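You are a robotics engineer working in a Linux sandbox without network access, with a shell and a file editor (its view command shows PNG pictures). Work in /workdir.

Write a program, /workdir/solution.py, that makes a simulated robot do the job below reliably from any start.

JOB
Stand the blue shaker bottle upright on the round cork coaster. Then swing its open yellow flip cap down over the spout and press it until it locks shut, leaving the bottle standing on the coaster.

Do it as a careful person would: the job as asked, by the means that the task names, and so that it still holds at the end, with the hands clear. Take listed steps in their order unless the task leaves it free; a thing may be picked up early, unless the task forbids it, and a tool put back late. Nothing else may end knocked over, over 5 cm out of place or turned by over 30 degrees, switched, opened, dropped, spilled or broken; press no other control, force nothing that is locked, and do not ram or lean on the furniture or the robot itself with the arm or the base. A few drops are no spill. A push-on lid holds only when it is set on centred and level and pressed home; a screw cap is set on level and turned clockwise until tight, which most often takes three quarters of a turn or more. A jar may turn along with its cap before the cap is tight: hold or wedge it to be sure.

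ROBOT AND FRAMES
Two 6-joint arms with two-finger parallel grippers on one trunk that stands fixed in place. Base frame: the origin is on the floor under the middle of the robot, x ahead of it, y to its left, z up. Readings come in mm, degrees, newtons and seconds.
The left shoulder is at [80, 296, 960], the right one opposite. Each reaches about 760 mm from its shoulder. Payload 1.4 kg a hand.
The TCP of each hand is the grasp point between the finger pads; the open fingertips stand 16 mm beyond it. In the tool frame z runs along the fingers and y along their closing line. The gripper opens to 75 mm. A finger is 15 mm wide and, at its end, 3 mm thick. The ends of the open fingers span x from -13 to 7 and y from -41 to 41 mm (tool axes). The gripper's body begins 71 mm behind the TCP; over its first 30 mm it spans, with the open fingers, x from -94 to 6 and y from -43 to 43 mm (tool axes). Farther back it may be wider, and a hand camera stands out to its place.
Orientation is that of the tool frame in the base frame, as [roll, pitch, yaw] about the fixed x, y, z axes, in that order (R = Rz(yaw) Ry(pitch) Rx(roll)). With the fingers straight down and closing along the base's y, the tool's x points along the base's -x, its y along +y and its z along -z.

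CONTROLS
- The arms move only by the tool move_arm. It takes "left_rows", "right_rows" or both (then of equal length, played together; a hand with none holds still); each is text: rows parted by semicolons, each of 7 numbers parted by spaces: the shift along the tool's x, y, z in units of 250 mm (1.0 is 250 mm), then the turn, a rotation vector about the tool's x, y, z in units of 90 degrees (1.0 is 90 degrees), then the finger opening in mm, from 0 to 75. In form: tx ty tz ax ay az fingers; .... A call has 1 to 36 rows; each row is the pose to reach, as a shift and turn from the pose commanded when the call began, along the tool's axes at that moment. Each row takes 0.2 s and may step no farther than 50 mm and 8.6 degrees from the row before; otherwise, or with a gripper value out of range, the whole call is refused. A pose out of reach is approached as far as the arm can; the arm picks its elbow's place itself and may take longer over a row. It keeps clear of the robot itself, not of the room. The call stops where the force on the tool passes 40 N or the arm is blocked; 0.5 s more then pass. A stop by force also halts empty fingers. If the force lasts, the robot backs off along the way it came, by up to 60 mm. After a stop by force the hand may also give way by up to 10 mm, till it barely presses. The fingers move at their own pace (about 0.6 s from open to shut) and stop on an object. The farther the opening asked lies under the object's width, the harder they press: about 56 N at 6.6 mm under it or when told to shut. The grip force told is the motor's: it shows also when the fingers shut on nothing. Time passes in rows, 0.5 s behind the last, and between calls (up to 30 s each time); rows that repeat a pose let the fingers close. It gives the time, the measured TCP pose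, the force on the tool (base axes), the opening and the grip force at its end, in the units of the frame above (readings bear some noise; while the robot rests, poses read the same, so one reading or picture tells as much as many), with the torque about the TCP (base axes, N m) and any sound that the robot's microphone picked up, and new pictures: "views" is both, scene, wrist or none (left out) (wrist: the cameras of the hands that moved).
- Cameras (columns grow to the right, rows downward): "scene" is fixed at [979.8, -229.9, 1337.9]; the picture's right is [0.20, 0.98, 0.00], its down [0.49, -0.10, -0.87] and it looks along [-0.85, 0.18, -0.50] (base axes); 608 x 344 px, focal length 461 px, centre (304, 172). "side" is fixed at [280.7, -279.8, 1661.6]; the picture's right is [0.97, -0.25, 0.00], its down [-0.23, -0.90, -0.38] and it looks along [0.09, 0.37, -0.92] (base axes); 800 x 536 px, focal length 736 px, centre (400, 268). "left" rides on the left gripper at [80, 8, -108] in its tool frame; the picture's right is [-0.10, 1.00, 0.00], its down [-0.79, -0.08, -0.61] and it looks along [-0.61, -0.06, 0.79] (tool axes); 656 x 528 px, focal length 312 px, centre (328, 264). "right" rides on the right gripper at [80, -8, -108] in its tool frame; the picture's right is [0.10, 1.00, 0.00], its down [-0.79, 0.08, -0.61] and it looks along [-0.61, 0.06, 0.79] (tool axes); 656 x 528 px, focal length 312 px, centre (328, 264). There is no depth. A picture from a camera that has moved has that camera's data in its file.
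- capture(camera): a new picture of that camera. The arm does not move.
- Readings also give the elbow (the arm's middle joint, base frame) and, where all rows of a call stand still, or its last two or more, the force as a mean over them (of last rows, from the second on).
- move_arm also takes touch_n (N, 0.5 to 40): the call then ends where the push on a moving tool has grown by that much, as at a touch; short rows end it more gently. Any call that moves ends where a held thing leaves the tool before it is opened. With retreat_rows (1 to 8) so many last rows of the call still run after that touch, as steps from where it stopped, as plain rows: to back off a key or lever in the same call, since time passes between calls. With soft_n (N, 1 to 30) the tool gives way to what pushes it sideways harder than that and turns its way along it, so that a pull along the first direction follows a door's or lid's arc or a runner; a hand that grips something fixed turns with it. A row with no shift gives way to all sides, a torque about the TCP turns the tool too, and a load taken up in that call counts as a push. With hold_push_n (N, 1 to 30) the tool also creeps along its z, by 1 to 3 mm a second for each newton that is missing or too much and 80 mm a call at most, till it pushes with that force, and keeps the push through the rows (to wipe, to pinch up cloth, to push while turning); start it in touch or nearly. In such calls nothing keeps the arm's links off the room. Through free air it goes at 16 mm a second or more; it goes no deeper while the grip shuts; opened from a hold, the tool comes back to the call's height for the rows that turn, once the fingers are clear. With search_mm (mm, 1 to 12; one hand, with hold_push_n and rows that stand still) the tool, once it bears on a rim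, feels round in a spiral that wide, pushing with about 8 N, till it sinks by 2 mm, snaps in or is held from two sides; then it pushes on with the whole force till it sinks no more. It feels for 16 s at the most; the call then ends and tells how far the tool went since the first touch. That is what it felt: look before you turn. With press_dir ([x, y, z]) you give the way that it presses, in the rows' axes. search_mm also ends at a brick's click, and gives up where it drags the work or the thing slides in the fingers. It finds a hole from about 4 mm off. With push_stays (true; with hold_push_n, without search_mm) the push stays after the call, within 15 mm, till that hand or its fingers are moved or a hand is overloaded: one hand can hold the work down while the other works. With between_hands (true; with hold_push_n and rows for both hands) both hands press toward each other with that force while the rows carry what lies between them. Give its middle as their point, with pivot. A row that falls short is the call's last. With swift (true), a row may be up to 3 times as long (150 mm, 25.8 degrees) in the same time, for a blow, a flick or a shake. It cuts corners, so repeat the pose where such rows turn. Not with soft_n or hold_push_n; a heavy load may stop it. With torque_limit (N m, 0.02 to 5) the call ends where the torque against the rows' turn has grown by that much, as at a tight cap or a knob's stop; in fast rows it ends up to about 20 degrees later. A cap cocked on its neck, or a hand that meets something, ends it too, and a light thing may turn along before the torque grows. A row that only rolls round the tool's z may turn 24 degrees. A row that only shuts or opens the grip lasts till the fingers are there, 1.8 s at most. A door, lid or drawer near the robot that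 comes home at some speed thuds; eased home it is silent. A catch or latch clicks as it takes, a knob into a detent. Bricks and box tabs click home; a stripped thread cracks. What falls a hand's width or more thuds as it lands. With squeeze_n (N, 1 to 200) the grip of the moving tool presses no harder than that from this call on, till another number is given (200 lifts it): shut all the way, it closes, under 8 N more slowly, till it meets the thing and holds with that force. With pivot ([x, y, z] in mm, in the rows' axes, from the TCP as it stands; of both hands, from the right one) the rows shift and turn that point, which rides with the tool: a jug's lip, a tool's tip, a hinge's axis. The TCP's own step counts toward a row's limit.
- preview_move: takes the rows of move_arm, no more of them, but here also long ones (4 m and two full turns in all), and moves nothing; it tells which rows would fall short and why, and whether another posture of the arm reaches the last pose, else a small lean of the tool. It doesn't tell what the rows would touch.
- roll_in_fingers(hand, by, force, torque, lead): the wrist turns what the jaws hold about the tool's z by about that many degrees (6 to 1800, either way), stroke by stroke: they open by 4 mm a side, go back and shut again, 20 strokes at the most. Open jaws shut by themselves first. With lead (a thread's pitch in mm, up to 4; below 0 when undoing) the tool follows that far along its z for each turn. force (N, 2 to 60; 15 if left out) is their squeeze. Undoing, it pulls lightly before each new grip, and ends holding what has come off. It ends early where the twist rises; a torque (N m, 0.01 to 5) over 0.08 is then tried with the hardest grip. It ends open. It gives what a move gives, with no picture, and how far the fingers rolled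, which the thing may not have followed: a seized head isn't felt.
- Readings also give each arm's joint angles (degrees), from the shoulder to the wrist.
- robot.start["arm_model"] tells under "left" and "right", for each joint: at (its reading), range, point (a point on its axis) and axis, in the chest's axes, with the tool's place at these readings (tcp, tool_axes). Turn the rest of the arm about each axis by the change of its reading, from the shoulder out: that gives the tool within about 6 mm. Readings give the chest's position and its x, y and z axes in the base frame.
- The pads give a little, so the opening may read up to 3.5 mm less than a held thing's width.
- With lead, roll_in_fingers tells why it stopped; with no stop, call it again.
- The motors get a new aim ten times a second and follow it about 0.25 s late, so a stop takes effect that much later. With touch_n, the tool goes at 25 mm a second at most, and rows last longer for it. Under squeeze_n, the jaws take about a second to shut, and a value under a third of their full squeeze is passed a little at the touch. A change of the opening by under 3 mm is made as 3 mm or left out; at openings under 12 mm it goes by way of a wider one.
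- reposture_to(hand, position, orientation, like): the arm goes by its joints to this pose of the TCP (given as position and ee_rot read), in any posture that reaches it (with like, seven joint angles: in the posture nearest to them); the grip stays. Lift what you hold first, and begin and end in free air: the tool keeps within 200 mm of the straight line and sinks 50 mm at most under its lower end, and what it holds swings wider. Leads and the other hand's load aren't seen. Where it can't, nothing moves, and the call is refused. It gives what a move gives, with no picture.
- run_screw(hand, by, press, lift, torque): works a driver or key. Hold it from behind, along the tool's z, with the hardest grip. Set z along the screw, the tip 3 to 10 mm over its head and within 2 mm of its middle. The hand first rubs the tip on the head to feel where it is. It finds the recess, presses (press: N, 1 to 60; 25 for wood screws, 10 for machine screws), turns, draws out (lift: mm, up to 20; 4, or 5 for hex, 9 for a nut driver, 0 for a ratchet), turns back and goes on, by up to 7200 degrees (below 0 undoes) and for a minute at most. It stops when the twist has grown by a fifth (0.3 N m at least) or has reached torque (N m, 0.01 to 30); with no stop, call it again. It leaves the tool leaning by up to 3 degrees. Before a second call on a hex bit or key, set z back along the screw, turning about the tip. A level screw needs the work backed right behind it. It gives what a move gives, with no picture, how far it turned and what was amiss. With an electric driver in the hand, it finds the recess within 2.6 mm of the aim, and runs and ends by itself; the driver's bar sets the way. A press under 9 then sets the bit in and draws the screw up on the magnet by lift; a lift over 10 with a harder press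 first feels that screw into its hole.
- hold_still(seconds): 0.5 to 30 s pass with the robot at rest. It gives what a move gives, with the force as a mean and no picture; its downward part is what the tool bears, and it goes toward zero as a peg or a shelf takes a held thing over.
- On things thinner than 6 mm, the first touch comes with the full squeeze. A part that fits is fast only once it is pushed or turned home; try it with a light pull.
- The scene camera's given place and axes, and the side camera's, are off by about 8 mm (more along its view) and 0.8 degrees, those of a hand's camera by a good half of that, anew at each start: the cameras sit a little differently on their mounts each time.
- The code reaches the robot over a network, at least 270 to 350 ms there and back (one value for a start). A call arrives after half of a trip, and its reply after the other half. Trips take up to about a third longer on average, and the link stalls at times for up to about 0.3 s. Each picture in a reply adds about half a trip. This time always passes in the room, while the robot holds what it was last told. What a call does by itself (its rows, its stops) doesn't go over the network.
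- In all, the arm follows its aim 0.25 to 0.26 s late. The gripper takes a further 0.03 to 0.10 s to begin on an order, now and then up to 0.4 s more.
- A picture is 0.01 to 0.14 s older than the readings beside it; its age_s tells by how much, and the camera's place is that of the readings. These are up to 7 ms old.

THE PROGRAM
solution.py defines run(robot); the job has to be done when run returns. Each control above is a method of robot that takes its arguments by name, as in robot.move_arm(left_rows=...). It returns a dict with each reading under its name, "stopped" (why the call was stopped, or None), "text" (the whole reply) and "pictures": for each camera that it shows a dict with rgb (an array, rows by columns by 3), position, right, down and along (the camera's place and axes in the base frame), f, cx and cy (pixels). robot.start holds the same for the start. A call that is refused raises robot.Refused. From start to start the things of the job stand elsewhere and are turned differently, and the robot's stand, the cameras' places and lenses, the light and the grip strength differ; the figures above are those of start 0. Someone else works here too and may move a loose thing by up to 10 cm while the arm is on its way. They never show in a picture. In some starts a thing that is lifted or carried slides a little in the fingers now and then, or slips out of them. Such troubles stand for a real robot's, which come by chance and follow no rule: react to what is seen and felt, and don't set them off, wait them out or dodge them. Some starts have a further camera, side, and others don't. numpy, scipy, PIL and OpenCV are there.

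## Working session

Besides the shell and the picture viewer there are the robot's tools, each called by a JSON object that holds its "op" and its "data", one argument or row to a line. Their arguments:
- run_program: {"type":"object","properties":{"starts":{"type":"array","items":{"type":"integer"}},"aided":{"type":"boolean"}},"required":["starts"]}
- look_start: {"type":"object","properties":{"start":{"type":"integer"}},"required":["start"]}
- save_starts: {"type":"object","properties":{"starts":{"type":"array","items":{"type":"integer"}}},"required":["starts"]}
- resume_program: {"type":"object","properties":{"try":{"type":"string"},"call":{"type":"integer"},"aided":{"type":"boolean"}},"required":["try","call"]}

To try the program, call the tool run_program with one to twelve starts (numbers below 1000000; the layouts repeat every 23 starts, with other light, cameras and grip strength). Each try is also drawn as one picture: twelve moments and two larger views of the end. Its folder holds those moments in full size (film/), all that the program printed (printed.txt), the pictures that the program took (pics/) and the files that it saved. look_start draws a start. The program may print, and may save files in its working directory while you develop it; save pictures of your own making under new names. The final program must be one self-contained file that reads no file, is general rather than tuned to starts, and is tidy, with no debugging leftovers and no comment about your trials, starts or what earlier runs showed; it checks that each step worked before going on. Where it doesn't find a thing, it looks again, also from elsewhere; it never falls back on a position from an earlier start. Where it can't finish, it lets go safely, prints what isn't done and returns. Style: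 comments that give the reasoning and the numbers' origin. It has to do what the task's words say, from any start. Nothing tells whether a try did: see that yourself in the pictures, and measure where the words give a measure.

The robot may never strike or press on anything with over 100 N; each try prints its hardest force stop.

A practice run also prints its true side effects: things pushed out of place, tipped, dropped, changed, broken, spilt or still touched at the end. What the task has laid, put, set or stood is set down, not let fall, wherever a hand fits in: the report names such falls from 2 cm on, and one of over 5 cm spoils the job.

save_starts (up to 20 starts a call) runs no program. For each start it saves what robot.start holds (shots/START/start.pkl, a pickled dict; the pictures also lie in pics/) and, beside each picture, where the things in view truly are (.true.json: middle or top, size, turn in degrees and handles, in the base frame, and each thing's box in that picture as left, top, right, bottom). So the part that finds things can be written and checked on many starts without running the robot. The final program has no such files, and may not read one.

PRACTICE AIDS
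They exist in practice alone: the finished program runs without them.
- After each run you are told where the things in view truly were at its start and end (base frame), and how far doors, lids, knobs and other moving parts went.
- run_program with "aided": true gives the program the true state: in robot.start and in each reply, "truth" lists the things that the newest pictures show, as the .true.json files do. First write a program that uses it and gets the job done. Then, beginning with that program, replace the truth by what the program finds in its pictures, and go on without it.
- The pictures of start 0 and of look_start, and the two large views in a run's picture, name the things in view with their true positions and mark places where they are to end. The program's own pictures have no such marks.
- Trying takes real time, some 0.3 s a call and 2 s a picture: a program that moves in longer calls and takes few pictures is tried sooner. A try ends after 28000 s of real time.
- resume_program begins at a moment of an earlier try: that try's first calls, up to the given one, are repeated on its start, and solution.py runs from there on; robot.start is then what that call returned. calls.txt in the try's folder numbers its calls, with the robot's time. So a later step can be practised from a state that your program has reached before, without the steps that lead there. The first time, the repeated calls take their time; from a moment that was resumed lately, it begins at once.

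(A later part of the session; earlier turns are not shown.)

{"op": "run_program", "data": {
  "starts": [20013,20014,20015,20016,20017,20018,20019,20020,20021,20022,20023]
}}

```text
start 20013: the program ran to its end; ended at 209 s after 108 calls; force stops 0; side effects: none; picture: runs/024_start20013/film.png
truly, at the start (base frame, mm): shaker bottle middle [621.0, -76.0, 789.0], turned -67.0 degrees; coaster middle [400.0, 54.0, 708.0], turned -174.0 degrees; flip cap middle [664.0, -58.0, 930.0], turned to 120.0 degrees (shut 0.0, open 140.0); pothos in a red pot middle [476.0, 460.0, 884.0], turned -45.0 degrees; plant saucer middle [484.0, 470.0, 714.0], turned -45.0 degrees; shaker lid middle [621.0, -76.0, 881.0], turned -67.0 degrees; second walnut drawer middle [540.0, -142.0, 622.0], slid to 0.0 (shut 0.0, open 270.0); carry loop middle [663.0, -58.0, 907.0], turned to 80.0 degrees (shut 0.0, open 95.0); mug middle [735.0, 71.0, 752.0], turned -85.0 degrees
truly, at the end (base frame, mm): shaker bottle middle [403.0, 55.0, 795.0], turned -135.0 degrees; coaster middle [402.0, 53.0, 708.0], turned -175.0 degrees; flip cap middle [396.0, 63.0, 913.0], turned to -0.0 degrees (shut 0.0, open 140.0); carry loop middle [436.0, 23.0, 912.0], turned to 80.9 degrees (shut 0.0, open 95.0); shaker lid middle [403.0, 55.0, 887.0], turned -135.0 degrees; pothos in a red pot middle [476.0, 460.0, 884.0], turned -45.0 degrees; plant saucer middle [484.0, 470.0, 714.0], turned -45.0 degrees
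truly, parts that move: flip cap turns from 0 (shut) to 140 (open) degrees: 120 at the start, -0 to 121.2 on the way, -0 at the end; second walnut drawer slides from 0 (shut) to 270 (open) mm: 0 at the start, 0 to 0 on the way, 0 at the end; carry loop turns from 0 (shut) to 95 (open) degrees: 80 at the start, 80 to 80.9 on the way, 80.9 at the end
Done: the bottle stands on the coaster and its cap is locked.

start 20014: the program ran to its end; ended at 186 s after 99 calls; force stops 0; side effects: none; picture: runs/024_start20014/film.png
truly, at the start (base frame, mm): shaker bottle middle [564.0, -136.0, 789.0], turned -101.0 degrees; coaster middle [412.0, 101.0, 708.0], turned -117.0 degrees; flip cap middle [610.0, -146.0, 930.0], turned to 120.0 degrees (shut 0.0, open 140.0); shaker lid middle [564.0, -136.0, 881.0], turned -102.0 degrees; carry loop middle [608.0, -146.0, 907.0], turned to 80.0 degrees (shut 0.0, open 95.0); pothos in a red pot middle [547.0, 389.0, 884.0], turned -45.0 degrees; plant saucer middle [555.0, 400.0, 714.0], turned -45.0 degrees; second walnut drawer middle [610.0, -213.0, 622.0], slid to 0.0 (shut 0.0, open 270.0); dark cloth middle [394.0, 602.0, 721.0], its own corners [[365.0, 601.0, 706.0], [369.0, 525.0, 721.0], [510.0, 566.0, 706.0], [407.0, 672.0, 706.0]], 37% lying open
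truly, at the end (base frame, mm): shaker bottle middle [419.0, 105.0, 795.0], turned -151.0 degrees; coaster middle [413.0, 101.0, 708.0], turned -117.0 degrees; flip cap middle [414.0, 115.0, 913.0], turned to -0.0 degrees (shut 0.0, open 140.0); carry loop middle [441.0, 66.0, 912.0], turned to 80.8 degrees (shut 0.0, open 95.0); shaker lid middle [419.0, 105.0, 887.0], turned -151.0 degrees; pothos in a red pot middle [547.0, 389.0, 884.0], turned -45.0 degrees; dark cloth middle [394.0, 602.0, 721.0], its own corners [[365.0, 601.0, 706.0], [369.0, 525.0, 721.0], [510.0, 566.0, 706.0], [407.0, 672.0, 706.0]], 37% lying open; plant saucer middle [555.0, 400.0, 714.0], turned -45.0 degrees
truly, parts that move: flip cap turns from 0 (shut) to 140 (open) degrees: 120 at the start, -0 to 120.8 on the way, -0 at the end; carry loop turns from 0 (shut) to 95 (open) degrees: 80 at the start, 80 to 80.8 on the way, 80.8 at the end; second walnut drawer slides from 0 (shut) to 270 (open) mm: 0 at the start, 0 to 0 on the way, 0 at the end; first walnut drawer slides from 0 (shut) to 270 (open) mm: 0 at the start, 0 to 0 on the way, 0 at the end
Done: the bottle stands on the coaster and its cap is locked.

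start 20015: the program ran to its end; ended at 182 s after 103 calls; force stops 0; side effects: none; picture: runs/024_start20015/film.png
truly, at the start (base frame, mm): shaker bottle middle [583.0, -17.0, 789.0], turned 42.0 degrees; coaster middle [450.0, 165.0, 708.0], turned -4.0 degrees; flip cap middle [551.0, 18.0, 930.0], turned to 120.0 degrees (shut 0.0, open 140.0); pothos in a red pot middle [547.0, 460.0, 884.0], turned -45.0 degrees; shaker lid middle [583.0, -17.0, 881.0], turned 42.0 degrees; plant saucer middle [555.0, 470.0, 714.0], turned -45.0 degrees; carry loop middle [552.0, 17.0, 907.0], turned to 80.0 degrees (shut 0.0, open 95.0); second walnut drawer middle [610.0, -142.0, 622.0], slid to 0.0 (shut 0.0, open 270.0)
truly, at the end (base frame, mm): shaker bottle middle [459.0, 169.0, 795.0], turned 71.0 degrees; coaster middle [452.0, 165.0, 708.0], turned -5.0 degrees; flip cap middle [469.0, 166.0, 913.0], turned to -0.0 degrees (shut 0.0, open 140.0); carry loop middle [416.0, 184.0, 912.0], turned to 80.8 degrees (shut 0.0, open 95.0); shaker lid middle [459.0, 169.0, 887.0], turned 71.0 degrees; pothos in a red pot middle [547.0, 460.0, 884.0], turned -45.0 degrees
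truly, parts that move: flip cap turns from 0 (shut) to 140 (open) degrees: 120 at the start, -0 to 120.6 on the way, -0 at the end; carry loop turns from 0 (shut) to 95 (open) degrees: 80 at the start, 80 to 80.8 on the way, 80.8 at the end; second walnut drawer slides from 0 (shut) to 270 (open) mm: 0 at the start, 0 to 0 on the way, 0 at the end; first walnut drawer slides from 0 (shut) to 270 (open) mm: 0 at the start, 0 to 0 on the way, 0 at the end
Done: the bottle stands on the coaster and its cap is locked.

start 20016: the program ran to its end; ended at 203 s after 113 calls; force stops 0; side effects: none; picture: runs/024_start20016/film.png
truly, at the start (base frame, mm): shaker bottle middle [576.0, -165.0, 789.0], turned 165.0 degrees; coaster middle [434.0, 113.0, 708.0], turned -61.0 degrees; flip cap middle [564.0, -211.0, 930.0], turned to 120.0 degrees (shut 0.0, open 140.0); carry loop middle [564.0, -210.0, 907.0], turned to 80.0 degrees (shut 0.0, open 95.0); shaker lid middle [576.0, -165.0, 881.0], turned 165.0 degrees; pothos in a red pot middle [476.0, 460.0, 884.0], turned -45.0 degrees; plant saucer middle [484.0, 470.0, 714.0], turned -45.0 degrees; second walnut drawer middle [540.0, -142.0, 622.0], slid to 0.0 (shut 0.0, open 270.0); mug middle [735.0, 71.0, 752.0], turned -85.0 degrees
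truly, at the end (base frame, mm): shaker bottle middle [442.0, 114.0, 795.0], turned -179.0 degrees; coaster middle [435.0, 112.0, 708.0], turned -61.0 degrees; flip cap middle [441.0, 125.0, 913.0], turned to -0.0 degrees (shut 0.0, open 140.0); carry loop middle [443.0, 68.0, 912.0], turned to 80.9 degrees (shut 0.0, open 95.0); shaker lid middle [442.0, 114.0, 887.0], turned -179.0 degrees; pothos in a red pot middle [476.0, 460.0, 884.0], turned -45.0 degrees; plant saucer middle [484.0, 470.0, 714.0], turned -45.0 degrees
truly, parts that move: flip cap turns from 0 (shut) to 140 (open) degrees: 120 at the start, -0 to 121 on the way, -0 at the end; carry loop turns from 0 (shut) to 95 (open) degrees: 80 at the start, 80 to 80.9 on the way, 80.9 at the end; second walnut drawer slides from 0 (shut) to 270 (open) mm: 0 at the start, 0 to 0 on the way, 0 at the end; first walnut drawer slides from 0 (shut) to 270 (open) mm: 0 at the start, 0 to 0 on the way, 0 at the end
Done: the bottle stands on the coaster and its cap is locked.

start 20017: the program ran to its end; ended at 197 s after 108 calls; force stops 0; side effects: none; picture: runs/024_start20017/film.png
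truly, at the start (base frame, mm): shaker bottle middle [517.0, 22.0, 789.0], turned -26.0 degrees; coaster middle [379.0, -37.0, 708.0], turned 55.0 degrees; flip cap middle [538.0, 65.0, 930.0], turned to 120.0 degrees (shut 0.0, open 140.0); carry loop middle [537.0, 63.0, 907.0], turned to 80.0 degrees (shut 0.0, open 95.0); shaker lid middle [517.0, 22.0, 881.0], turned -26.0 degrees; pothos in a red pot middle [476.0, 460.0, 884.0], turned -45.0 degrees; plant saucer middle [484.0, 470.0, 714.0], turned -45.0 degrees; second walnut drawer middle [540.0, -142.0, 622.0], slid to 0.0 (shut 0.0, open 270.0); mug middle [735.0, 71.0, 752.0], turned -85.0 degrees
truly, at the end (base frame, mm): shaker bottle middle [380.0, -29.0, 795.0], turned 44.0 degrees; coaster middle [379.0, -36.0, 708.0], turned 55.0 degrees; flip cap middle [388.0, -37.0, 913.0], turned to -0.0 degrees (shut 0.0, open 140.0); carry loop middle [349.0, 4.0, 912.0], turned to 80.9 degrees (shut 0.0, open 95.0); shaker lid middle [380.0, -29.0, 887.0], turned 44.0 degrees; pothos in a red pot middle [476.0, 460.0, 884.0], turned -45.0 degrees; plant saucer middle [484.0, 470.0, 714.0], turned -45.0 degrees
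truly, parts that move: flip cap turns from 0 (shut) to 140 (open) degrees: 120 at the start, -0 to 121.1 on the way, -0 at the end; carry loop turns from 0 (shut) to 95 (open) degrees: 80 at the start, 80 to 80.9 on the way, 80.9 at the end; second walnut drawer slides from 0 (shut) to 270 (open) mm: 0 at the start, 0 to 0 on the way, 0 at the end
Done: the bottle stands on the coaster and its cap is locked.

start 20018: the program ran to its end; ended at 172 s after 99 calls; force stops 0; side effects: none; picture: runs/024_start20018/film.png
truly, at the start (base frame, mm): shaker bottle middle [581.0, -108.0, 789.0], turned 51.0 degrees; coaster middle [568.0, 39.0, 708.0], turned 139.0 degrees; flip cap middle [544.0, -78.0, 930.0], turned to 120.0 degrees (shut 0.0, open 140.0); shaker lid middle [581.0, -108.0, 881.0], turned 51.0 degrees; carry loop middle [545.0, -79.0, 907.0], turned to 80.0 degrees (shut 0.0, open 95.0); pothos in a red pot middle [547.0, 389.0, 884.0], turned -45.0 degrees; first walnut drawer middle [175.0, 223.0, 622.0], slid to 0.0 (shut 0.0, open 270.0); plant saucer middle [555.0, 400.0, 714.0], turned -45.0 degrees; second walnut drawer middle [610.0, -213.0, 622.0], slid to 0.0 (shut 0.0, open 270.0); dark cloth middle [394.0, 602.0, 721.0], its own corners [[365.0, 601.0, 706.0], [369.0, 525.0, 721.0], [510.0, 566.0, 706.0], [407.0, 672.0, 706.0]], 37% lying open
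truly, at the end (base frame, mm): shaker bottle middle [568.0, 42.0, 795.0], turned 59.0 degrees; coaster middle [568.0, 38.0, 708.0], turned 138.0 degrees; flip cap middle [578.0, 36.0, 913.0], turned to -0.0 degrees (shut 0.0, open 140.0); carry loop middle [529.0, 65.0, 912.0], turned to 80.7 degrees (shut 0.0, open 95.0); shaker lid middle [568.0, 42.0, 887.0], turned 59.0 degrees; pothos in a red pot middle [547.0, 389.0, 884.0], turned -45.0 degrees; dark cloth middle [394.0, 602.0, 721.0], its own corners [[365.0, 601.0, 706.0], [369.0, 525.0, 721.0], [510.0, 566.0, 706.0], [407.0, 672.0, 706.0]], 37% lying open; plant saucer middle [555.0, 400.0, 714.0], turned -45.0 degrees
truly, parts that move: flip cap turns from 0 (shut) to 140 (open) degrees: 120 at the start, -0 to 120.8 on the way, -0 at the end; carry loop turns from 0 (shut) to 95 (open) degrees: 80 at the start, 80 to 80.7 on the way, 80.7 at the end; first walnut drawer slides from 0 (shut) to 270 (open) mm: 0 at the start, 0 to 0 on the way, 0 at the end; second walnut drawer slides from 0 (shut) to 270 (open) mm: 0 at the start, 0 to 0 on the way, 0 at the end
Done: the bottle stands on the coaster and its cap is locked.

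start 20019: the program ran to its end; ended at 183 s after 97 calls; force stops 0; side effects: none; picture: runs/024_start20019/film.png
truly, at the start (base frame, mm): shaker bottle middle [559.0, -194.0, 789.0], turned -41.0 degrees; coaster middle [502.0, -33.0, 708.0], turned 0.0 degrees; flip cap middle [590.0, -159.0, 930.0], turned to 120.0 degrees (shut 0.0, open 140.0); shaker lid middle [559.0, -194.0, 881.0], turned -41.0 degrees; carry loop middle [589.0, -160.0, 907.0], turned to 80.0 degrees (shut 0.0, open 95.0); pothos in a red pot middle [547.0, 389.0, 884.0], turned -45.0 degrees; first walnut drawer middle [175.0, 223.0, 622.0], slid to 0.0 (shut 0.0, open 270.0); plant saucer middle [555.0, 400.0, 714.0], turned -45.0 degrees; second walnut drawer middle [610.0, -213.0, 622.0], slid to 0.0 (shut 0.0, open 270.0); dark cloth middle [394.0, 602.0, 721.0], its own corners [[365.0, 601.0, 706.0], [369.0, 525.0, 721.0], [510.0, 566.0, 706.0], [407.0, 672.0, 706.0]], 37% lying open
truly, at the end (base frame, mm): shaker bottle middle [506.0, -26.0, 795.0], turned 47.0 degrees; coaster middle [502.0, -31.0, 708.0], turned 0.0 degrees; flip cap middle [514.0, -34.0, 913.0], turned to -0.0 degrees (shut 0.0, open 140.0); carry loop middle [473.0, 5.0, 912.0], turned to 80.8 degrees (shut 0.0, open 95.0); shaker lid middle [506.0, -26.0, 887.0], turned 47.0 degrees; pothos in a red pot middle [547.0, 389.0, 884.0], turned -45.0 degrees; dark cloth middle [394.0, 602.0, 721.0], its own corners [[365.0, 601.0, 706.0], [369.0, 525.0, 721.0], [510.0, 566.0, 706.0], [407.0, 672.0, 706.0]], 37% lying open; plant saucer middle [555.0, 400.0, 714.0], turned -45.0 degrees
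truly, parts that move: flip cap turns from 0 (shut) to 140 (open) degrees: 120 at the start, -0 to 120.8 on the way, -0 at the end; carry loop turns from 0 (shut) to 95 (open) degrees: 80 at the start, 80 to 80.8 on the way, 80.8 at the end; first walnut drawer slides from 0 (shut) to 270 (open) mm: 0 at the start, 0 to 0 on the way, 0 at the end; second walnut drawer slides from 0 (shut) to 270 (open) mm: 0 at the start, 0 to 0 on the way, 0 at the end
Done: the bottle stands on the coaster and its cap is locked.

start 20020: the program ran to its end; ended at 193 s after 109 calls; force stops 0; side effects: none; picture: runs/024_start20020/film.png
truly, at the start (base frame, mm): shaker bottle middle [654.0, -122.0, 789.0], turned -6.0 degrees; coaster middle [369.0, 79.0, 708.0], turned 168.0 degrees; flip cap middle [659.0, -75.0, 930.0], turned to 120.0 degrees (shut 0.0, open 140.0); pothos in a red pot middle [547.0, 389.0, 884.0], turned -45.0 degrees; shaker lid middle [654.0, -122.0, 881.0], turned -6.0 degrees; plant saucer middle [555.0, 400.0, 714.0], turned -45.0 degrees; carry loop middle [659.0, -77.0, 907.0], turned to 80.0 degrees (shut 0.0, open 95.0); second walnut drawer middle [610.0, -213.0, 622.0], slid to 0.0 (shut 0.0, open 270.0); dark cloth middle [394.0, 602.0, 721.0], its own corners [[365.0, 601.0, 706.0], [369.0, 525.0, 721.0], [510.0, 566.0, 706.0], [407.0, 672.0, 706.0]], 37% lying open
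truly, at the end (base frame, mm): shaker bottle middle [369.0, 88.0, 795.0], turned 59.0 degrees; coaster middle [369.0, 80.0, 708.0], turned 168.0 degrees; flip cap middle [378.0, 82.0, 913.0], turned to -0.0 degrees (shut 0.0, open 140.0); carry loop middle [330.0, 111.0, 912.0], turned to 80.8 degrees (shut 0.0, open 95.0); shaker lid middle [369.0, 88.0, 887.0], turned 59.0 degrees; pothos in a red pot middle [547.0, 389.0, 884.0], turned -45.0 degrees; dark cloth middle [394.0, 602.0, 721.0], its own corners [[365.0, 601.0, 706.0], [369.0, 525.0, 721.0], [510.0, 566.0, 706.0], [407.0, 672.0, 706.0]], 37% lying open; plant saucer middle [555.0, 400.0, 714.0], turned -45.0 degrees
truly, parts that move: flip cap turns from 0 (shut) to 140 (open) degrees: 120 at the start, -0 to 120.9 on the way, -0 at the end; carry loop turns from 0 (shut) to 95 (open) degrees: 80 at the start, 80 to 80.8 on the way, 80.8 at the end; second walnut drawer slides from 0 (shut) to 270 (open) mm: 0 at the start, 0 to 0 on the way, 0 at the end; first walnut drawer slides from 0 (shut) to 270 (open) mm: 0 at the start, 0 to 0 on the way, 0 at the end
Done: the bottle stands on the coaster and its cap is locked.

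start 20021: the program ran to its end; ended at 183 s after 102 calls; force stops 0; side effects: none; picture: runs/024_start20021/film.png
truly, at the start (base frame, mm): shaker bottle middle [594.0, -209.0, 789.0], turned -16.0 degrees; coaster middle [482.0, 6.0, 708.0], turned 149.0 degrees; flip cap middle [607.0, -164.0, 930.0], turned to 120.0 degrees (shut 0.0, open 140.0); shaker lid middle [594.0, -209.0, 881.0], turned -16.0 degrees; carry loop middle [606.0, -165.0, 907.0], turned to 80.0 degrees (shut 0.0, open 95.0); pothos in a red pot middle [547.0, 389.0, 884.0], turned -45.0 degrees; first walnut drawer middle [175.0, 223.0, 622.0], slid to 0.0 (shut 0.0, open 270.0); plant saucer middle [555.0, 400.0, 714.0], turned -45.0 degrees; second walnut drawer middle [610.0, -213.0, 622.0], slid to 0.0 (shut 0.0, open 270.0); dark cloth middle [394.0, 602.0, 721.0], its own corners [[365.0, 601.0, 706.0], [369.0, 525.0, 721.0], [510.0, 566.0, 706.0], [407.0, 672.0, 706.0]], 37% lying open
truly, at the end (base frame, mm): shaker bottle middle [486.0, 11.0, 795.0], turned 45.0 degrees; coaster middle [482.0, 6.0, 708.0], turned 149.0 degrees; flip cap middle [494.0, 3.0, 913.0], turned to -0.0 degrees (shut 0.0, open 140.0); carry loop middle [454.0, 43.0, 912.0], turned to 80.7 degrees (shut 0.0, open 95.0); shaker lid middle [486.0, 11.0, 887.0], turned 45.0 degrees; pothos in a red pot middle [547.0, 389.0, 884.0], turned -45.0 degrees; dark cloth middle [394.0, 602.0, 721.0], its own corners [[365.0, 601.0, 706.0], [369.0, 525.0, 721.0], [510.0, 566.0, 706.0], [407.0, 672.0, 706.0]], 37% lying open; plant saucer middle [555.0, 400.0, 714.0], turned -45.0 degrees
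truly, parts that move: flip cap turns from 0 (shut) to 140 (open) degrees: 120 at the start, -0 to 120.8 on the way, -0 at the end; carry loop turns from 0 (shut) to 95 (open) degrees: 80 at the start, 80 to 80.7 on the way, 80.7 at the end; first walnut drawer slides from 0 (shut) to 270 (open) mm: 0 at the start, 0 to 0 on the way, 0 at the end; second walnut drawer slides from 0 (shut) to 270 (open) mm: 0 at the start, 0 to 0 on the way, 0 at the end
Done: the bottle stands on the coaster and its cap is locked.

start 20022: the program ran to its end; ended at 183 s after 99 calls; force stops 0; side effects: none; picture: runs/024_start20022/film.png
truly, at the start (base frame, mm): shaker bottle middle [564.0, -15.0, 789.0], turned 29.0 degrees; coaster middle [330.0, 159.0, 708.0], turned -136.0 degrees; flip cap middle [541.0, 27.0, 930.0], turned to 120.0 degrees (shut 0.0, open 140.0); carry loop middle [541.0, 25.0, 907.0], turned to 80.0 degrees (shut 0.0, open 95.0); pothos in a red pot middle [476.0, 460.0, 884.0], turned -45.0 degrees; shaker lid middle [564.0, -15.0, 881.0], turned 29.0 degrees; plant saucer middle [484.0, 470.0, 714.0], turned -45.0 degrees; second walnut drawer middle [540.0, -142.0, 622.0], slid to 0.0 (shut 0.0, open 270.0); mug middle [735.0, 71.0, 752.0], turned -85.0 degrees
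truly, at the end (base frame, mm): shaker bottle middle [332.0, 154.0, 795.0], turned 72.0 degrees; coaster middle [330.0, 159.0, 708.0], turned -137.0 degrees; flip cap middle [343.0, 150.0, 913.0], turned to -0.0 degrees (shut 0.0, open 140.0); carry loop middle [289.0, 167.0, 912.0], turned to 80.8 degrees (shut 0.0, open 95.0); shaker lid middle [332.0, 154.0, 887.0], turned 72.0 degrees; pothos in a red pot middle [476.0, 460.0, 884.0], turned -45.0 degrees; plant saucer middle [484.0, 470.0, 714.0], turned -45.0 degrees
truly, parts that move: flip cap turns from 0 (shut) to 140 (open) degrees: 120 at the start, -0 to 120.8 on the way, -0 at the end; carry loop turns from 0 (shut) to 95 (open) degrees: 80 at the start, 80 to 80.8 on the way, 80.8 at the end; second walnut drawer slides from 0 (shut) to 270 (open) mm: 0 at the start, 0 to 0 on the way, 0 at the end; first walnut drawer slides from 0 (shut) to 270 (open) mm: 0 at the start, 0 to 0 on the way, 0 at the end
Done: the bottle stands on the coaster and its cap is locked.

start 20023: the program ran to its end; ended at 194 s after 108 calls; force stops 0; side effects: none; picture: runs/024_start20023/film.png
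truly, at the start (base frame, mm): shaker bottle middle [631.0, -111.0, 789.0], turned -92.0 degrees; coaster middle [460.0, -88.0, 708.0], turned -154.0 degrees; flip cap middle [679.0, -112.0, 930.0], turned to 120.0 degrees (shut 0.0, open 140.0); first walnut drawer middle [210.0, 258.0, 622.0], slid to 0.0 (shut 0.0, open 270.0); shaker lid middle [631.0, -111.0, 881.0], turned -92.0 degrees; pothos in a red pot middle [582.0, 425.0, 884.0], turned -45.0 degrees; carry loop middle [677.0, -112.0, 907.0], turned to 80.0 degrees (shut 0.0, open 95.0); plant saucer middle [590.0, 435.0, 714.0], turned -45.0 degrees; second walnut drawer middle [646.0, -177.0, 622.0], slid to 0.0 (shut 0.0, open 270.0); dark cloth middle [429.0, 637.0, 721.0], its own corners [[401.0, 637.0, 706.0], [405.0, 561.0, 721.0], [545.0, 602.0, 706.0], [442.0, 707.0, 706.0]], 37% lying open
truly, at the end (base frame, mm): shaker bottle middle [465.0, -83.0, 795.0], turned -150.0 degrees; coaster middle [461.0, -88.0, 708.0], turned -154.0 degrees; flip cap middle [459.0, -73.0, 913.0], turned to -0.0 degrees (shut 0.0, open 140.0); carry loop middle [488.0, -122.0, 912.0], turned to 80.8 degrees (shut 0.0, open 95.0); shaker lid middle [465.0, -83.0, 887.0], turned -150.0 degrees; first walnut drawer middle [210.0, 258.0, 622.0], slid to 0.0 (shut 0.0, open 270.0); pothos in a red pot middle [582.0, 425.0, 884.0], turned -45.0 degrees
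truly, parts that move: flip cap turns from 0 (shut) to 140 (open) degrees: 120 at the start, -0 to 121 on the way, -0 at the end; first walnut drawer slides from 0 (shut) to 270 (open) mm: 0 at the start, 0 to 0 on the way, 0 at the end; carry loop turns from 0 (shut) to 95 (open) degrees: 80 at the start, 80 to 80.8 on the way, 80.8 at the end; second walnut drawer slides from 0 (shut) to 270 (open) mm: 0 at the start, 0 to 0 on the way, 0 at the end
Done: the bottle stands on the coaster and its cap is locked.
```

{"op": "run_program", "data": {
  "starts": [20024,20025,20026,20027,20028,20029,20030,20031,20032,20033,20034]
}}

```text
start 20024: the program ran to its end; ended at 239 s after 130 calls; force stops 0; side effects: none; picture: runs/025_start20024/film.png
truly, at the start (base frame, mm): shaker bottle middle [713.0, -72.0, 789.0], turned -154.0 degrees; coaster middle [507.0, 35.0, 708.0], turned -108.0 degrees; flip cap middle [734.0, -115.0, 930.0], turned to 120.0 degrees (shut 0.0, open 140.0); first walnut drawer middle [175.0, 293.0, 622.0], slid to 0.0 (shut 0.0, open 270.0); pothos in a red pot middle [547.0, 460.0, 884.0], turned -45.0 degrees; plant saucer middle [555.0, 470.0, 714.0], turned -45.0 degrees; second walnut drawer middle [610.0, -142.0, 622.0], slid to 0.0 (shut 0.0, open 270.0); carry loop middle [733.0, -113.0, 907.0], turned to 80.0 degrees (shut 0.0, open 95.0); shaker lid middle [713.0, -72.0, 881.0], turned -154.0 degrees; dark cloth middle [394.0, 672.0, 721.0], its own corners [[365.0, 672.0, 706.0], [369.0, 596.0, 721.0], [510.0, 637.0, 706.0], [407.0, 742.0, 706.0]], 37% lying open
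truly, at the end (base frame, mm): shaker bottle middle [511.0, 33.0, 795.0], turned -164.0 degrees; coaster middle [507.0, 33.0, 708.0], turned -109.0 degrees; flip cap middle [508.0, 44.0, 913.0], turned to -0.0 degrees (shut 0.0, open 140.0); carry loop middle [523.0, -11.0, 912.0], turned to 81.3 degrees (shut 0.0, open 95.0); shaker lid middle [511.0, 33.0, 887.0], turned -164.0 degrees; pothos in a red pot middle [547.0, 460.0, 884.0], turned -45.0 degrees
truly, parts that move: flip cap turns from 0 (shut) to 140 (open) degrees: 120 at the start, -0 to 121.6 on the way, -0 at the end; first walnut drawer slides from 0 (shut) to 270 (open) mm: 0 at the start, 0 to 0 on the way, 0 at the end; second walnut drawer slides from 0 (shut) to 270 (open) mm: 0 at the start, 0 to 0 on the way, 0 at the end; carry loop turns from 0 (shut) to 95 (open) degrees: 80 at the start, 80 to 81.3 on the way, 81.3 at the end; spray bottle trigger turns from 0 (shut) to 20 (open) degrees: -0 at the start, -0 to -0 on the way, -0 at the end
Done: the bottle stands on the coaster and its cap is locked.

start 20025: the program ran to its end; ended at 186 s after 96 calls; force stops 0; side effects: none; picture: runs/025_start20025/film.png
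truly, at the start (base frame, mm): shaker bottle middle [608.0, -153.0, 789.0], turned 91.0 degrees; coaster middle [407.0, 88.0, 708.0], turned -103.0 degrees; flip cap middle [561.0, -154.0, 930.0], turned to 120.0 degrees (shut 0.0, open 140.0); carry loop middle [563.0, -154.0, 907.0], turned to 80.0 degrees (shut 0.0, open 95.0); shaker lid middle [608.0, -153.0, 881.0], turned 91.0 degrees; pothos in a red pot middle [547.0, 389.0, 884.0], turned -45.0 degrees; first walnut drawer middle [175.0, 223.0, 622.0], slid to 0.0 (shut 0.0, open 270.0); plant saucer middle [555.0, 400.0, 714.0], turned -45.0 degrees; second walnut drawer middle [610.0, -213.0, 622.0], slid to 0.0 (shut 0.0, open 270.0); dark cloth middle [394.0, 602.0, 721.0], its own corners [[365.0, 601.0, 706.0], [369.0, 525.0, 721.0], [510.0, 566.0, 706.0], [407.0, 672.0, 706.0]], 37% lying open
truly, at the end (base frame, mm): shaker bottle middle [410.0, 89.0, 795.0], turned 90.0 degrees; coaster middle [407.0, 88.0, 708.0], turned -104.0 degrees; flip cap middle [421.0, 89.0, 913.0], turned to -0.0 degrees (shut 0.0, open 140.0); carry loop middle [365.0, 89.0, 912.0], turned to 80.8 degrees (shut 0.0, open 95.0); shaker lid middle [410.0, 89.0, 887.0], turned 90.0 degrees; pothos in a red pot middle [547.0, 389.0, 884.0], turned -45.0 degrees; dark cloth middle [394.0, 602.0, 721.0], its own corners [[365.0, 601.0, 706.0], [369.0, 525.0, 721.0], [510.0, 566.0, 706.0], [407.0, 672.0, 706.0]], 37% lying open; plant saucer middle [555.0, 400.0, 714.0], turned -45.0 degrees
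truly, parts that move: flip cap turns from 0 (shut) to 140 (open) degrees: 120 at the start, -0 to 120.8 on the way, -0 at the end; carry loop turns from 0 (shut) to 95 (open) degrees: 80 at the start, 80 to 80.8 on the way, 80.8 at the end; first walnut drawer slides from 0 (shut) to 270 (open) mm: 0 at the start, 0 to 0 on the way, 0 at the end; second walnut drawer slides from 0 (shut) to 270 (open) mm: 0 at the start, 0 to 0 on the way, 0 at the end
Done: the bottle stands on the coaster and its cap is locked.

start 20026: the program ran to its end; ended at 180 s after 105 calls; force stops 0; side effects: none; picture: runs/025_start20026/film.png
truly, at the start (base frame, mm): shaker bottle middle [639.0, -78.0, 789.0], turned -15.0 degrees; coaster middle [412.0, -45.0, 708.0], turned -138.0 degrees; flip cap middle [651.0, -33.0, 930.0], turned to 120.0 degrees (shut 0.0, open 140.0); pothos in a red pot middle [512.0, 425.0, 884.0], turned -45.0 degrees; plant saucer middle [520.0, 435.0, 714.0], turned -45.0 degrees; shaker lid middle [639.0, -78.0, 881.0], turned -15.0 degrees; second walnut drawer middle [575.0, -177.0, 622.0], slid to 0.0 (shut 0.0, open 270.0); carry loop middle [651.0, -35.0, 907.0], turned to 80.0 degrees (shut 0.0, open 95.0); dark cloth middle [358.0, 637.0, 721.0], its own corners [[330.0, 637.0, 706.0], [334.0, 561.0, 721.0], [474.0, 602.0, 706.0], [372.0, 707.0, 706.0]], 37% lying open
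truly, at the end (base frame, mm): shaker bottle middle [418.0, -45.0, 795.0], turned 45.0 degrees; coaster middle [412.0, -44.0, 708.0], turned -138.0 degrees; flip cap middle [425.0, -53.0, 913.0], turned to -0.0 degrees (shut 0.0, open 140.0); carry loop middle [385.0, -13.0, 912.0], turned to 80.8 degrees (shut 0.0, open 95.0); shaker lid middle [418.0, -45.0, 887.0], turned 45.0 degrees; pothos in a red pot middle [512.0, 425.0, 884.0], turned -45.0 degrees; plant saucer middle [520.0, 435.0, 714.0], turned -45.0 degrees; dark cloth middle [358.0, 637.0, 721.0], its own corners [[330.0, 637.0, 706.0], [334.0, 561.0, 721.0], [474.0, 602.0, 706.0], [372.0, 707.0, 706.0]], 37% lying open
truly, parts that move: flip cap turns from 0 (shut) to 140 (open) degrees: 120 at the start, -0 to 121 on the way, -0 at the end; second walnut drawer slides from 0 (shut) to 270 (open) mm: 0 at the start, 0 to 0 on the way, 0 at the end; carry loop turns from 0 (shut) to 95 (open) degrees: 80 at the start, 80 to 80.8 on the way, 80.8 at the end; first walnut drawer slides from 0 (shut) to 270 (open) mm: 0 at the start, 0 to 0 on the way, 0 at the end
Done: the bottle stands on the coaster and its cap is locked.

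start 20027: the program ran to its end; ended at 172 s after 91 calls; force stops 0; side effects: none; picture: runs/025_start20027/film.png
truly, at the start (base frame, mm): shaker bottle middle [493.0, -149.0, 789.0], turned 161.0 degrees; coaster middle [363.0, 84.0, 708.0], turned -52.0 degrees; flip cap middle [477.0, -194.0, 930.0], turned to 120.0 degrees (shut 0.0, open 140.0); carry loop middle [478.0, -192.0, 907.0], turned to 80.0 degrees (shut 0.0, open 95.0); shaker lid middle [493.0, -149.0, 881.0], turned 161.0 degrees; pothos in a red pot middle [512.0, 425.0, 884.0], turned -45.0 degrees; plant saucer middle [520.0, 435.0, 714.0], turned -45.0 degrees; second walnut drawer middle [575.0, -177.0, 622.0], slid to 0.0 (shut 0.0, open 270.0); dark cloth middle [358.0, 637.0, 721.0], its own corners [[330.0, 637.0, 706.0], [334.0, 561.0, 721.0], [474.0, 602.0, 706.0], [372.0, 707.0, 706.0]], 37% lying open
truly, at the end (base frame, mm): shaker bottle middle [367.0, 87.0, 795.0], turned -162.0 degrees; coaster middle [363.0, 83.0, 708.0], turned -52.0 degrees; flip cap middle [364.0, 98.0, 913.0], turned to -0.0 degrees (shut 0.0, open 140.0); carry loop middle [381.0, 44.0, 912.0], turned to 80.7 degrees (shut 0.0, open 95.0); shaker lid middle [367.0, 87.0, 887.0], turned -162.0 degrees; pothos in a red pot middle [512.0, 425.0, 884.0], turned -45.0 degrees; plant saucer middle [520.0, 435.0, 714.0], turned -45.0 degrees; dark cloth middle [358.0, 637.0, 721.0], its own corners [[330.0, 637.0, 706.0], [334.0, 561.0, 721.0], [474.0, 602.0, 706.0], [372.0, 707.0, 706.0]], 37% lying open
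truly, parts that move: flip cap turns from 0 (shut) to 140 (open) degrees: 120 at the start, -0 to 120.7 on the way, -0 at the end; carry loop turns from 0 (shut) to 95 (open) degrees: 80 at the start, 80 to 80.7 on the way, 80.7 at the end; second walnut drawer slides from 0 (shut) to 270 (open) mm: 0 at the start, 0 to 0 on the way, 0 at the end; first walnut drawer slides from 0 (shut) to 270 (open) mm: 0 at the start, 0 to 0 on the way, 0 at the end
Done: the bottle stands on the coaster and its cap is locked.

start 20028: the program ran to its end; ended at 189 s after 99 calls; force stops 0; side effects: none; picture: runs/025_start20028/film.png
truly, at the start (base frame, mm): shaker bottle middle [564.0, -34.0, 789.0], turned -74.0 degrees; coaster middle [474.0, 66.0, 708.0], turned 55.0 degrees; flip cap middle [610.0, -21.0, 930.0], turned to 120.0 degrees (shut 0.0, open 140.0); pothos in a red pot middle [512.0, 425.0, 884.0], turned -45.0 degrees; plant saucer middle [520.0, 435.0, 714.0], turned -45.0 degrees; shaker lid middle [564.0, -34.0, 881.0], turned -74.0 degrees; second walnut drawer middle [575.0, -177.0, 622.0], slid to 0.0 (shut 0.0, open 270.0); carry loop middle [608.0, -22.0, 907.0], turned to 80.0 degrees (shut 0.0, open 95.0); dark cloth middle [358.0, 637.0, 721.0], its own corners [[330.0, 637.0, 706.0], [334.0, 561.0, 721.0], [474.0, 602.0, 706.0], [372.0, 707.0, 706.0]], 37% lying open
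truly, at the end (base frame, mm): shaker bottle middle [474.0, 69.0, 795.0], turned -150.0 degrees; coaster middle [475.0, 66.0, 708.0], turned 55.0 degrees; flip cap middle [469.0, 78.0, 913.0], turned to -0.0 degrees (shut 0.0, open 140.0); carry loop middle [498.0, 30.0, 912.0], turned to 80.8 degrees (shut 0.0, open 95.0); shaker lid middle [474.0, 69.0, 887.0], turned -150.0 degrees; pothos in a red pot middle [512.0, 425.0, 884.0], turned -45.0 degrees; plant saucer middle [520.0, 435.0, 714.0], turned -45.0 degrees; dark cloth middle [358.0, 637.0, 721.0], its own corners [[330.0, 637.0, 706.0], [334.0, 561.0, 721.0], [474.0, 602.0, 706.0], [372.0, 707.0, 706.0]], 37% lying open
truly, parts that move: flip cap turns from 0 (shut) to 140 (open) degrees: 120 at the start, -0 to 120.9 on the way, -0 at the end; second walnut drawer slides from 0 (shut) to 270 (open) mm: 0 at the start, 0 to 0 on the way, 0 at the end; carry loop turns from 0 (shut) to 95 (open) degrees: 80 at the start, 80 to 80.8 on the way, 80.8 at the end; first walnut drawer slides from 0 (shut) to 270 (open) mm: 0 at the start, 0 to 0 on the way, 0 at the end
Done: the bottle stands on the coaster and its cap is locked.

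start 20029: the program ran to its end; ended at 180 s after 97 calls; force stops 0; side effects: none; picture: runs/025_start20029/film.png
truly, at the start (base frame, mm): shaker bottle middle [649.0, -71.0, 789.0], turned -154.0 degrees; coaster middle [403.0, -38.0, 708.0], turned -64.0 degrees; flip cap middle [670.0, -113.0, 930.0], turned to 120.0 degrees (shut 0.0, open 140.0); pothos in a red pot middle [512.0, 425.0, 884.0], turned -45.0 degrees; plant saucer middle [520.0, 435.0, 714.0], turned -45.0 degrees; carry loop middle [669.0, -112.0, 907.0], turned to 80.0 degrees (shut 0.0, open 95.0); second walnut drawer middle [575.0, -177.0, 622.0], slid to 0.0 (shut 0.0, open 270.0); shaker lid middle [649.0, -71.0, 881.0], turned -154.0 degrees; dark cloth middle [358.0, 637.0, 721.0], its own corners [[330.0, 637.0, 706.0], [334.0, 561.0, 721.0], [474.0, 602.0, 706.0], [372.0, 707.0, 706.0]], 37% lying open
truly, at the end (base frame, mm): shaker bottle middle [408.0, -34.0, 795.0], turned -147.0 degrees; coaster middle [403.0, -38.0, 708.0], turned -64.0 degrees; flip cap middle [402.0, -25.0, 913.0], turned to -0.0 degrees (shut 0.0, open 140.0); carry loop middle [433.0, -72.0, 912.0], turned to 80.7 degrees (shut 0.0, open 95.0); shaker lid middle [408.0, -34.0, 887.0], turned -147.0 degrees; pothos in a red pot middle [512.0, 425.0, 884.0], turned -45.0 degrees; plant saucer middle [520.0, 435.0, 714.0], turned -45.0 degrees; dark cloth middle [358.0, 637.0, 721.0], its own corners [[330.0, 637.0, 706.0], [334.0, 561.0, 721.0], [474.0, 602.0, 706.0], [372.0, 707.0, 706.0]], 37% lying open
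truly, parts that move: flip cap turns from 0 (shut) to 140 (open) degrees: 120 at the start, -0 to 120.7 on the way, -0 at the end; carry loop turns from 0 (shut) to 95 (open) degrees: 80 at the start, 80 to 80.7 on the way, 80.7 at the end; second walnut drawer slides from 0 (shut) to 270 (open) mm: 0 at the start, 0 to 0 on the way, 0 at the end; first walnut drawer slides from 0 (shut) to 270 (open) mm: 0 at the start, 0 to 0 on the way, 0 at the end
Done: the bottle stands on the coaster and its cap is locked.

start 20030: the program ran to its end; ended at 200 s after 111 calls; force stops 0; side effects: none; picture: runs/025_start20030/film.png
truly, at the start (base frame, mm): shaker bottle middle [701.0, -218.0, 789.0], turned -94.0 degrees; coaster middle [361.0, -54.0, 708.0], turned 8.0 degrees; flip cap middle [748.0, -222.0, 930.0], turned to 120.0 degrees (shut 0.0, open 140.0); pothos in a red pot middle [547.0, 389.0, 884.0], turned -45.0 degrees; first walnut drawer middle [175.0, 223.0, 622.0], slid to 0.0 (shut 0.0, open 270.0); shaker lid middle [701.0, -218.0, 881.0], turned -94.0 degrees; plant saucer middle [555.0, 400.0, 714.0], turned -45.0 degrees; second walnut drawer middle [610.0, -213.0, 622.0], slid to 0.0 (shut 0.0, open 270.0); carry loop middle [746.0, -222.0, 907.0], turned to 80.0 degrees (shut 0.0, open 95.0); dark cloth middle [394.0, 602.0, 721.0], its own corners [[365.0, 601.0, 706.0], [369.0, 525.0, 721.0], [510.0, 566.0, 706.0], [407.0, 672.0, 706.0]], 37% lying open
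truly, at the end (base frame, mm): shaker bottle middle [366.0, -50.0, 795.0], turned -135.0 degrees; coaster middle [363.0, -55.0, 708.0], turned 8.0 degrees; flip cap middle [358.0, -42.0, 913.0], turned to -0.0 degrees (shut 0.0, open 140.0); carry loop middle [398.0, -82.0, 912.0], turned to 80.9 degrees (shut 0.0, open 95.0); shaker lid middle [366.0, -50.0, 887.0], turned -135.0 degrees; pothos in a red pot middle [547.0, 389.0, 884.0], turned -45.0 degrees; first walnut drawer middle [175.0, 223.0, 622.0], slid to 0.0 (shut 0.0, open 270.0); dark cloth middle [394.0, 602.0, 721.0], its own corners [[365.0, 601.0, 706.0], [369.0, 525.0, 721.0], [510.0, 566.0, 706.0], [407.0, 672.0, 706.0]], 37% lying open; plant saucer middle [555.0, 400.0, 714.0], turned -45.0 degrees
truly, parts that move: flip cap turns from 0 (shut) to 140 (open) degrees: 120 at the start, -0 to 121.3 on the way, -0 at the end; first walnut drawer slides from 0 (shut) to 270 (open) mm: 0 at the start, 0 to 0 on the way, 0 at the end; second walnut drawer slides from 0 (shut) to 270 (open) mm: 0 at the start, 0 to 0 on the way, 0 at the end; carry loop turns from 0 (shut) to 95 (open) degrees: 80 at the start, 80 to 80.9 on the way, 80.9 at the end
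Done: the bottle stands on the coaster and its cap is locked.

start 20031: the program ran to its end; ended at 194 s after 109 calls; force stops 0; side effects: none; picture: runs/025_start20031/film.png
truly, at the start (base frame, mm): shaker bottle middle [646.0, -133.0, 789.0], turned 51.0 degrees; coaster middle [366.0, 206.0, 708.0], turned 54.0 degrees; flip cap middle [609.0, -103.0, 930.0], turned to 120.0 degrees (shut 0.0, open 140.0); pothos in a red pot middle [476.0, 460.0, 884.0], turned -45.0 degrees; carry loop middle [611.0, -104.0, 907.0], turned to 80.0 degrees (shut 0.0, open 95.0); shaker lid middle [646.0, -133.0, 881.0], turned 51.0 degrees; plant saucer middle [484.0, 470.0, 714.0], turned -45.0 degrees; second walnut drawer middle [540.0, -142.0, 622.0], slid to 0.0 (shut 0.0, open 270.0); mug middle [735.0, 71.0, 752.0], turned -85.0 degrees
truly, at the end (base frame, mm): shaker bottle middle [367.0, 210.0, 795.0], turned 87.0 degrees; coaster middle [365.0, 206.0, 708.0], turned 54.0 degrees; flip cap middle [378.0, 209.0, 913.0], turned to -0.0 degrees (shut 0.0, open 140.0); carry loop middle [321.0, 212.0, 912.0], turned to 80.8 degrees (shut 0.0, open 95.0); shaker lid middle [367.0, 210.0, 887.0], turned 87.0 degrees; pothos in a red pot middle [476.0, 460.0, 884.0], turned -45.0 degrees; plant saucer middle [484.0, 470.0, 714.0], turned -45.0 degrees
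truly, parts that move: flip cap turns from 0 (shut) to 140 (open) degrees: 120 at the start, -0 to 120.8 on the way, -0 at the end; carry loop turns from 0 (shut) to 95 (open) degrees: 80 at the start, 80 to 80.8 on the way, 80.8 at the end; second walnut drawer slides from 0 (shut) to 270 (open) mm: 0 at the start, 0 to 0 on the way, 0 at the end; first walnut drawer slides from 0 (shut) to 270 (open) mm: 0 at the start, 0 to 0 on the way, 0 at the end; spray bottle trigger turns from 0 (shut) to 20 (open) degrees: -0 at the start, -0 to -0 on the way, -0 at the end
Done: the bottle stands on the coaster and its cap is locked.

start 20032: the program ran to its end; ended at 188 s after 106 calls; force stops 0; side effects: none; picture: runs/025_start20032/film.png
truly, at the start (base frame, mm): shaker bottle middle [603.0, -98.0, 789.0], turned 14.0 degrees; coaster middle [456.0, 169.0, 708.0], turned -57.0 degrees; flip cap middle [592.0, -52.0, 930.0], turned to 120.0 degrees (shut 0.0, open 140.0); shaker lid middle [603.0, -98.0, 881.0], turned 14.0 degrees; first walnut drawer middle [175.0, 293.0, 622.0], slid to 0.0 (shut 0.0, open 270.0); pothos in a red pot middle [547.0, 460.0, 884.0], turned -45.0 degrees; carry loop middle [592.0, -54.0, 907.0], turned to 80.0 degrees (shut 0.0, open 95.0); plant saucer middle [555.0, 470.0, 714.0], turned -45.0 degrees; second walnut drawer middle [610.0, -142.0, 622.0], slid to 0.0 (shut 0.0, open 270.0); dark cloth middle [394.0, 672.0, 721.0], its own corners [[365.0, 672.0, 706.0], [369.0, 596.0, 721.0], [510.0, 637.0, 706.0], [407.0, 742.0, 706.0]], 37% lying open
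truly, at the end (base frame, mm): shaker bottle middle [461.0, 176.0, 795.0], turned 71.0 degrees; coaster middle [458.0, 169.0, 708.0], turned -57.0 degrees; flip cap middle [472.0, 172.0, 913.0], turned to -0.0 degrees (shut 0.0, open 140.0); carry loop middle [418.0, 191.0, 912.0], turned to 80.9 degrees (shut 0.0, open 95.0); shaker lid middle [461.0, 176.0, 887.0], turned 71.0 degrees; pothos in a red pot middle [547.0, 460.0, 884.0], turned -45.0 degrees
truly, parts that move: flip cap turns from 0 (shut) to 140 (open) degrees: 120 at the start, -0 to 120.7 on the way, -0 at the end; first walnut drawer slides from 0 (shut) to 270 (open) mm: 0 at the start, 0 to 0 on the way, 0 at the end; carry loop turns from 0 (shut) to 95 (open) degrees: 80 at the start, 80 to 80.9 on the way, 80.9 at the end; second walnut drawer slides from 0 (shut) to 270 (open) mm: 0 at the start, 0 to 0 on the way, 0 at the end
Done: the bottle stands on the coaster and its cap is locked.

start 20033: the program ran to its end; ended at 175 s after 92 calls; force stops 0; side effects: none; picture: runs/025_start20033/film.png
truly, at the start (base frame, mm): shaker bottle middle [491.0, -150.0, 789.0], turned -46.0 degrees; coaster middle [313.0, -25.0, 708.0], turned -3.0 degrees; flip cap middle [525.0, -117.0, 930.0], turned to 120.0 degrees (shut 0.0, open 140.0); shaker lid middle [491.0, -150.0, 881.0], turned -46.0 degrees; carry loop middle [523.0, -118.0, 907.0], turned to 80.0 degrees (shut 0.0, open 95.0); pothos in a red pot middle [476.0, 460.0, 884.0], turned -45.0 degrees; plant saucer middle [484.0, 470.0, 714.0], turned -45.0 degrees; second walnut drawer middle [540.0, -142.0, 622.0], slid to 0.0 (shut 0.0, open 270.0); mug middle [735.0, 71.0, 752.0], turned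 -85.0 degrees
truly, at the end (base frame, mm): shaker bottle middle [314.0, -14.0, 795.0], turned 45.0 degrees; coaster middle [313.0, -24.0, 708.0], turned -4.0 degrees; flip cap middle [322.0, -22.0, 913.0], turned to -0.0 degrees (shut 0.0, open 140.0); carry loop middle [282.0, 19.0, 912.0], turned to 80.6 degrees (shut 0.0, open 95.0); shaker lid middle [314.0, -14.0, 887.0], turned 45.0 degrees; pothos in a red pot middle [476.0, 460.0, 884.0], turned -45.0 degrees; plant saucer middle [484.0, 470.0, 714.0], turned -45.0 degrees
truly, parts that move: flip cap turns from 0 (shut) to 140 (open) degrees: 120 at the start, -0 to 120.8 on the way, -0 at the end; carry loop turns from 0 (shut) to 95 (open) degrees: 80 at the start, 80 to 80.6 on the way, 80.6 at the end; second walnut drawer slides from 0 (shut) to 270 (open) mm: 0 at the start, 0 to 0 on the way, 0 at the end
Done: the bottle stands on the coaster and its cap is locked.

start 20034: the program ran to its end; ended at 164 s after 91 calls; force stops 0; side effects: none; picture: runs/025_start20034/film.png
truly, at the start (base frame, mm): shaker bottle middle [616.0, -98.0, 789.0], turned 109.0 degrees; coaster middle [355.0, -51.0, 708.0], turned 158.0 degrees; flip cap middle [571.0, -114.0, 930.0], turned to 120.0 degrees (shut 0.0, open 140.0); carry loop middle [573.0, -113.0, 907.0], turned to 80.0 degrees (shut 0.0, open 95.0); pothos in a red pot middle [547.0, 389.0, 884.0], turned -45.0 degrees; shaker lid middle [616.0, -98.0, 881.0], turned 109.0 degrees; first walnut drawer middle [175.0, 223.0, 622.0], slid to 0.0 (shut 0.0, open 270.0); plant saucer middle [555.0, 400.0, 714.0], turned -45.0 degrees; second walnut drawer middle [610.0, -213.0, 622.0], slid to 0.0 (shut 0.0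, open 270.0); dark cloth middle [394.0, 602.0, 721.0], its own corners [[365.0, 601.0, 706.0], [369.0, 525.0, 721.0], [510.0, 566.0, 706.0], [407.0, 672.0, 706.0]], 37% lying open
truly, at the end (base frame, mm): shaker bottle middle [357.0, -44.0, 795.0], turned 106.0 degrees; coaster middle [355.0, -50.0, 708.0], turned 158.0 degrees; flip cap middle [368.0, -41.0, 913.0], turned to -0.0 degrees (shut 0.0, open 140.0); carry loop middle [313.0, -56.0, 912.0], turned to 80.6 degrees (shut 0.0, open 95.0); shaker lid middle [357.0, -44.0, 887.0], turned 106.0 degrees; pothos in a red pot middle [547.0, 389.0, 884.0], turned -45.0 degrees; first walnut drawer middle [175.0, 223.0, 622.0], slid to 0.0 (shut 0.0, open 270.0); dark cloth middle [394.0, 602.0, 721.0], its own corners [[365.0, 601.0, 706.0], [369.0, 525.0, 721.0], [510.0, 566.0, 706.0], [407.0, 672.0, 706.0]], 37% lying open; plant saucer middle [555.0, 400.0, 714.0], turned -45.0 degrees
truly, parts that move: flip cap turns from 0 (shut) to 140 (open) degrees: 120 at the start, -0 to 120.8 on the way, -0 at the end; carry loop turns from 0 (shut) to 95 (open) degrees: 80 at the start, 80 to 80.6 on the way, 80.6 at the end; first walnut drawer slides from 0 (shut) to 270 (open) mm: 0 at the start, 0 to 0 on the way, 0 at the end; second walnut drawer slides from 0 (shut) to 270 (open) mm: 0 at the start, 0 to 0 on the way, 0 at the end
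Done: the bottle stands on the coaster and its cap is locked.
```

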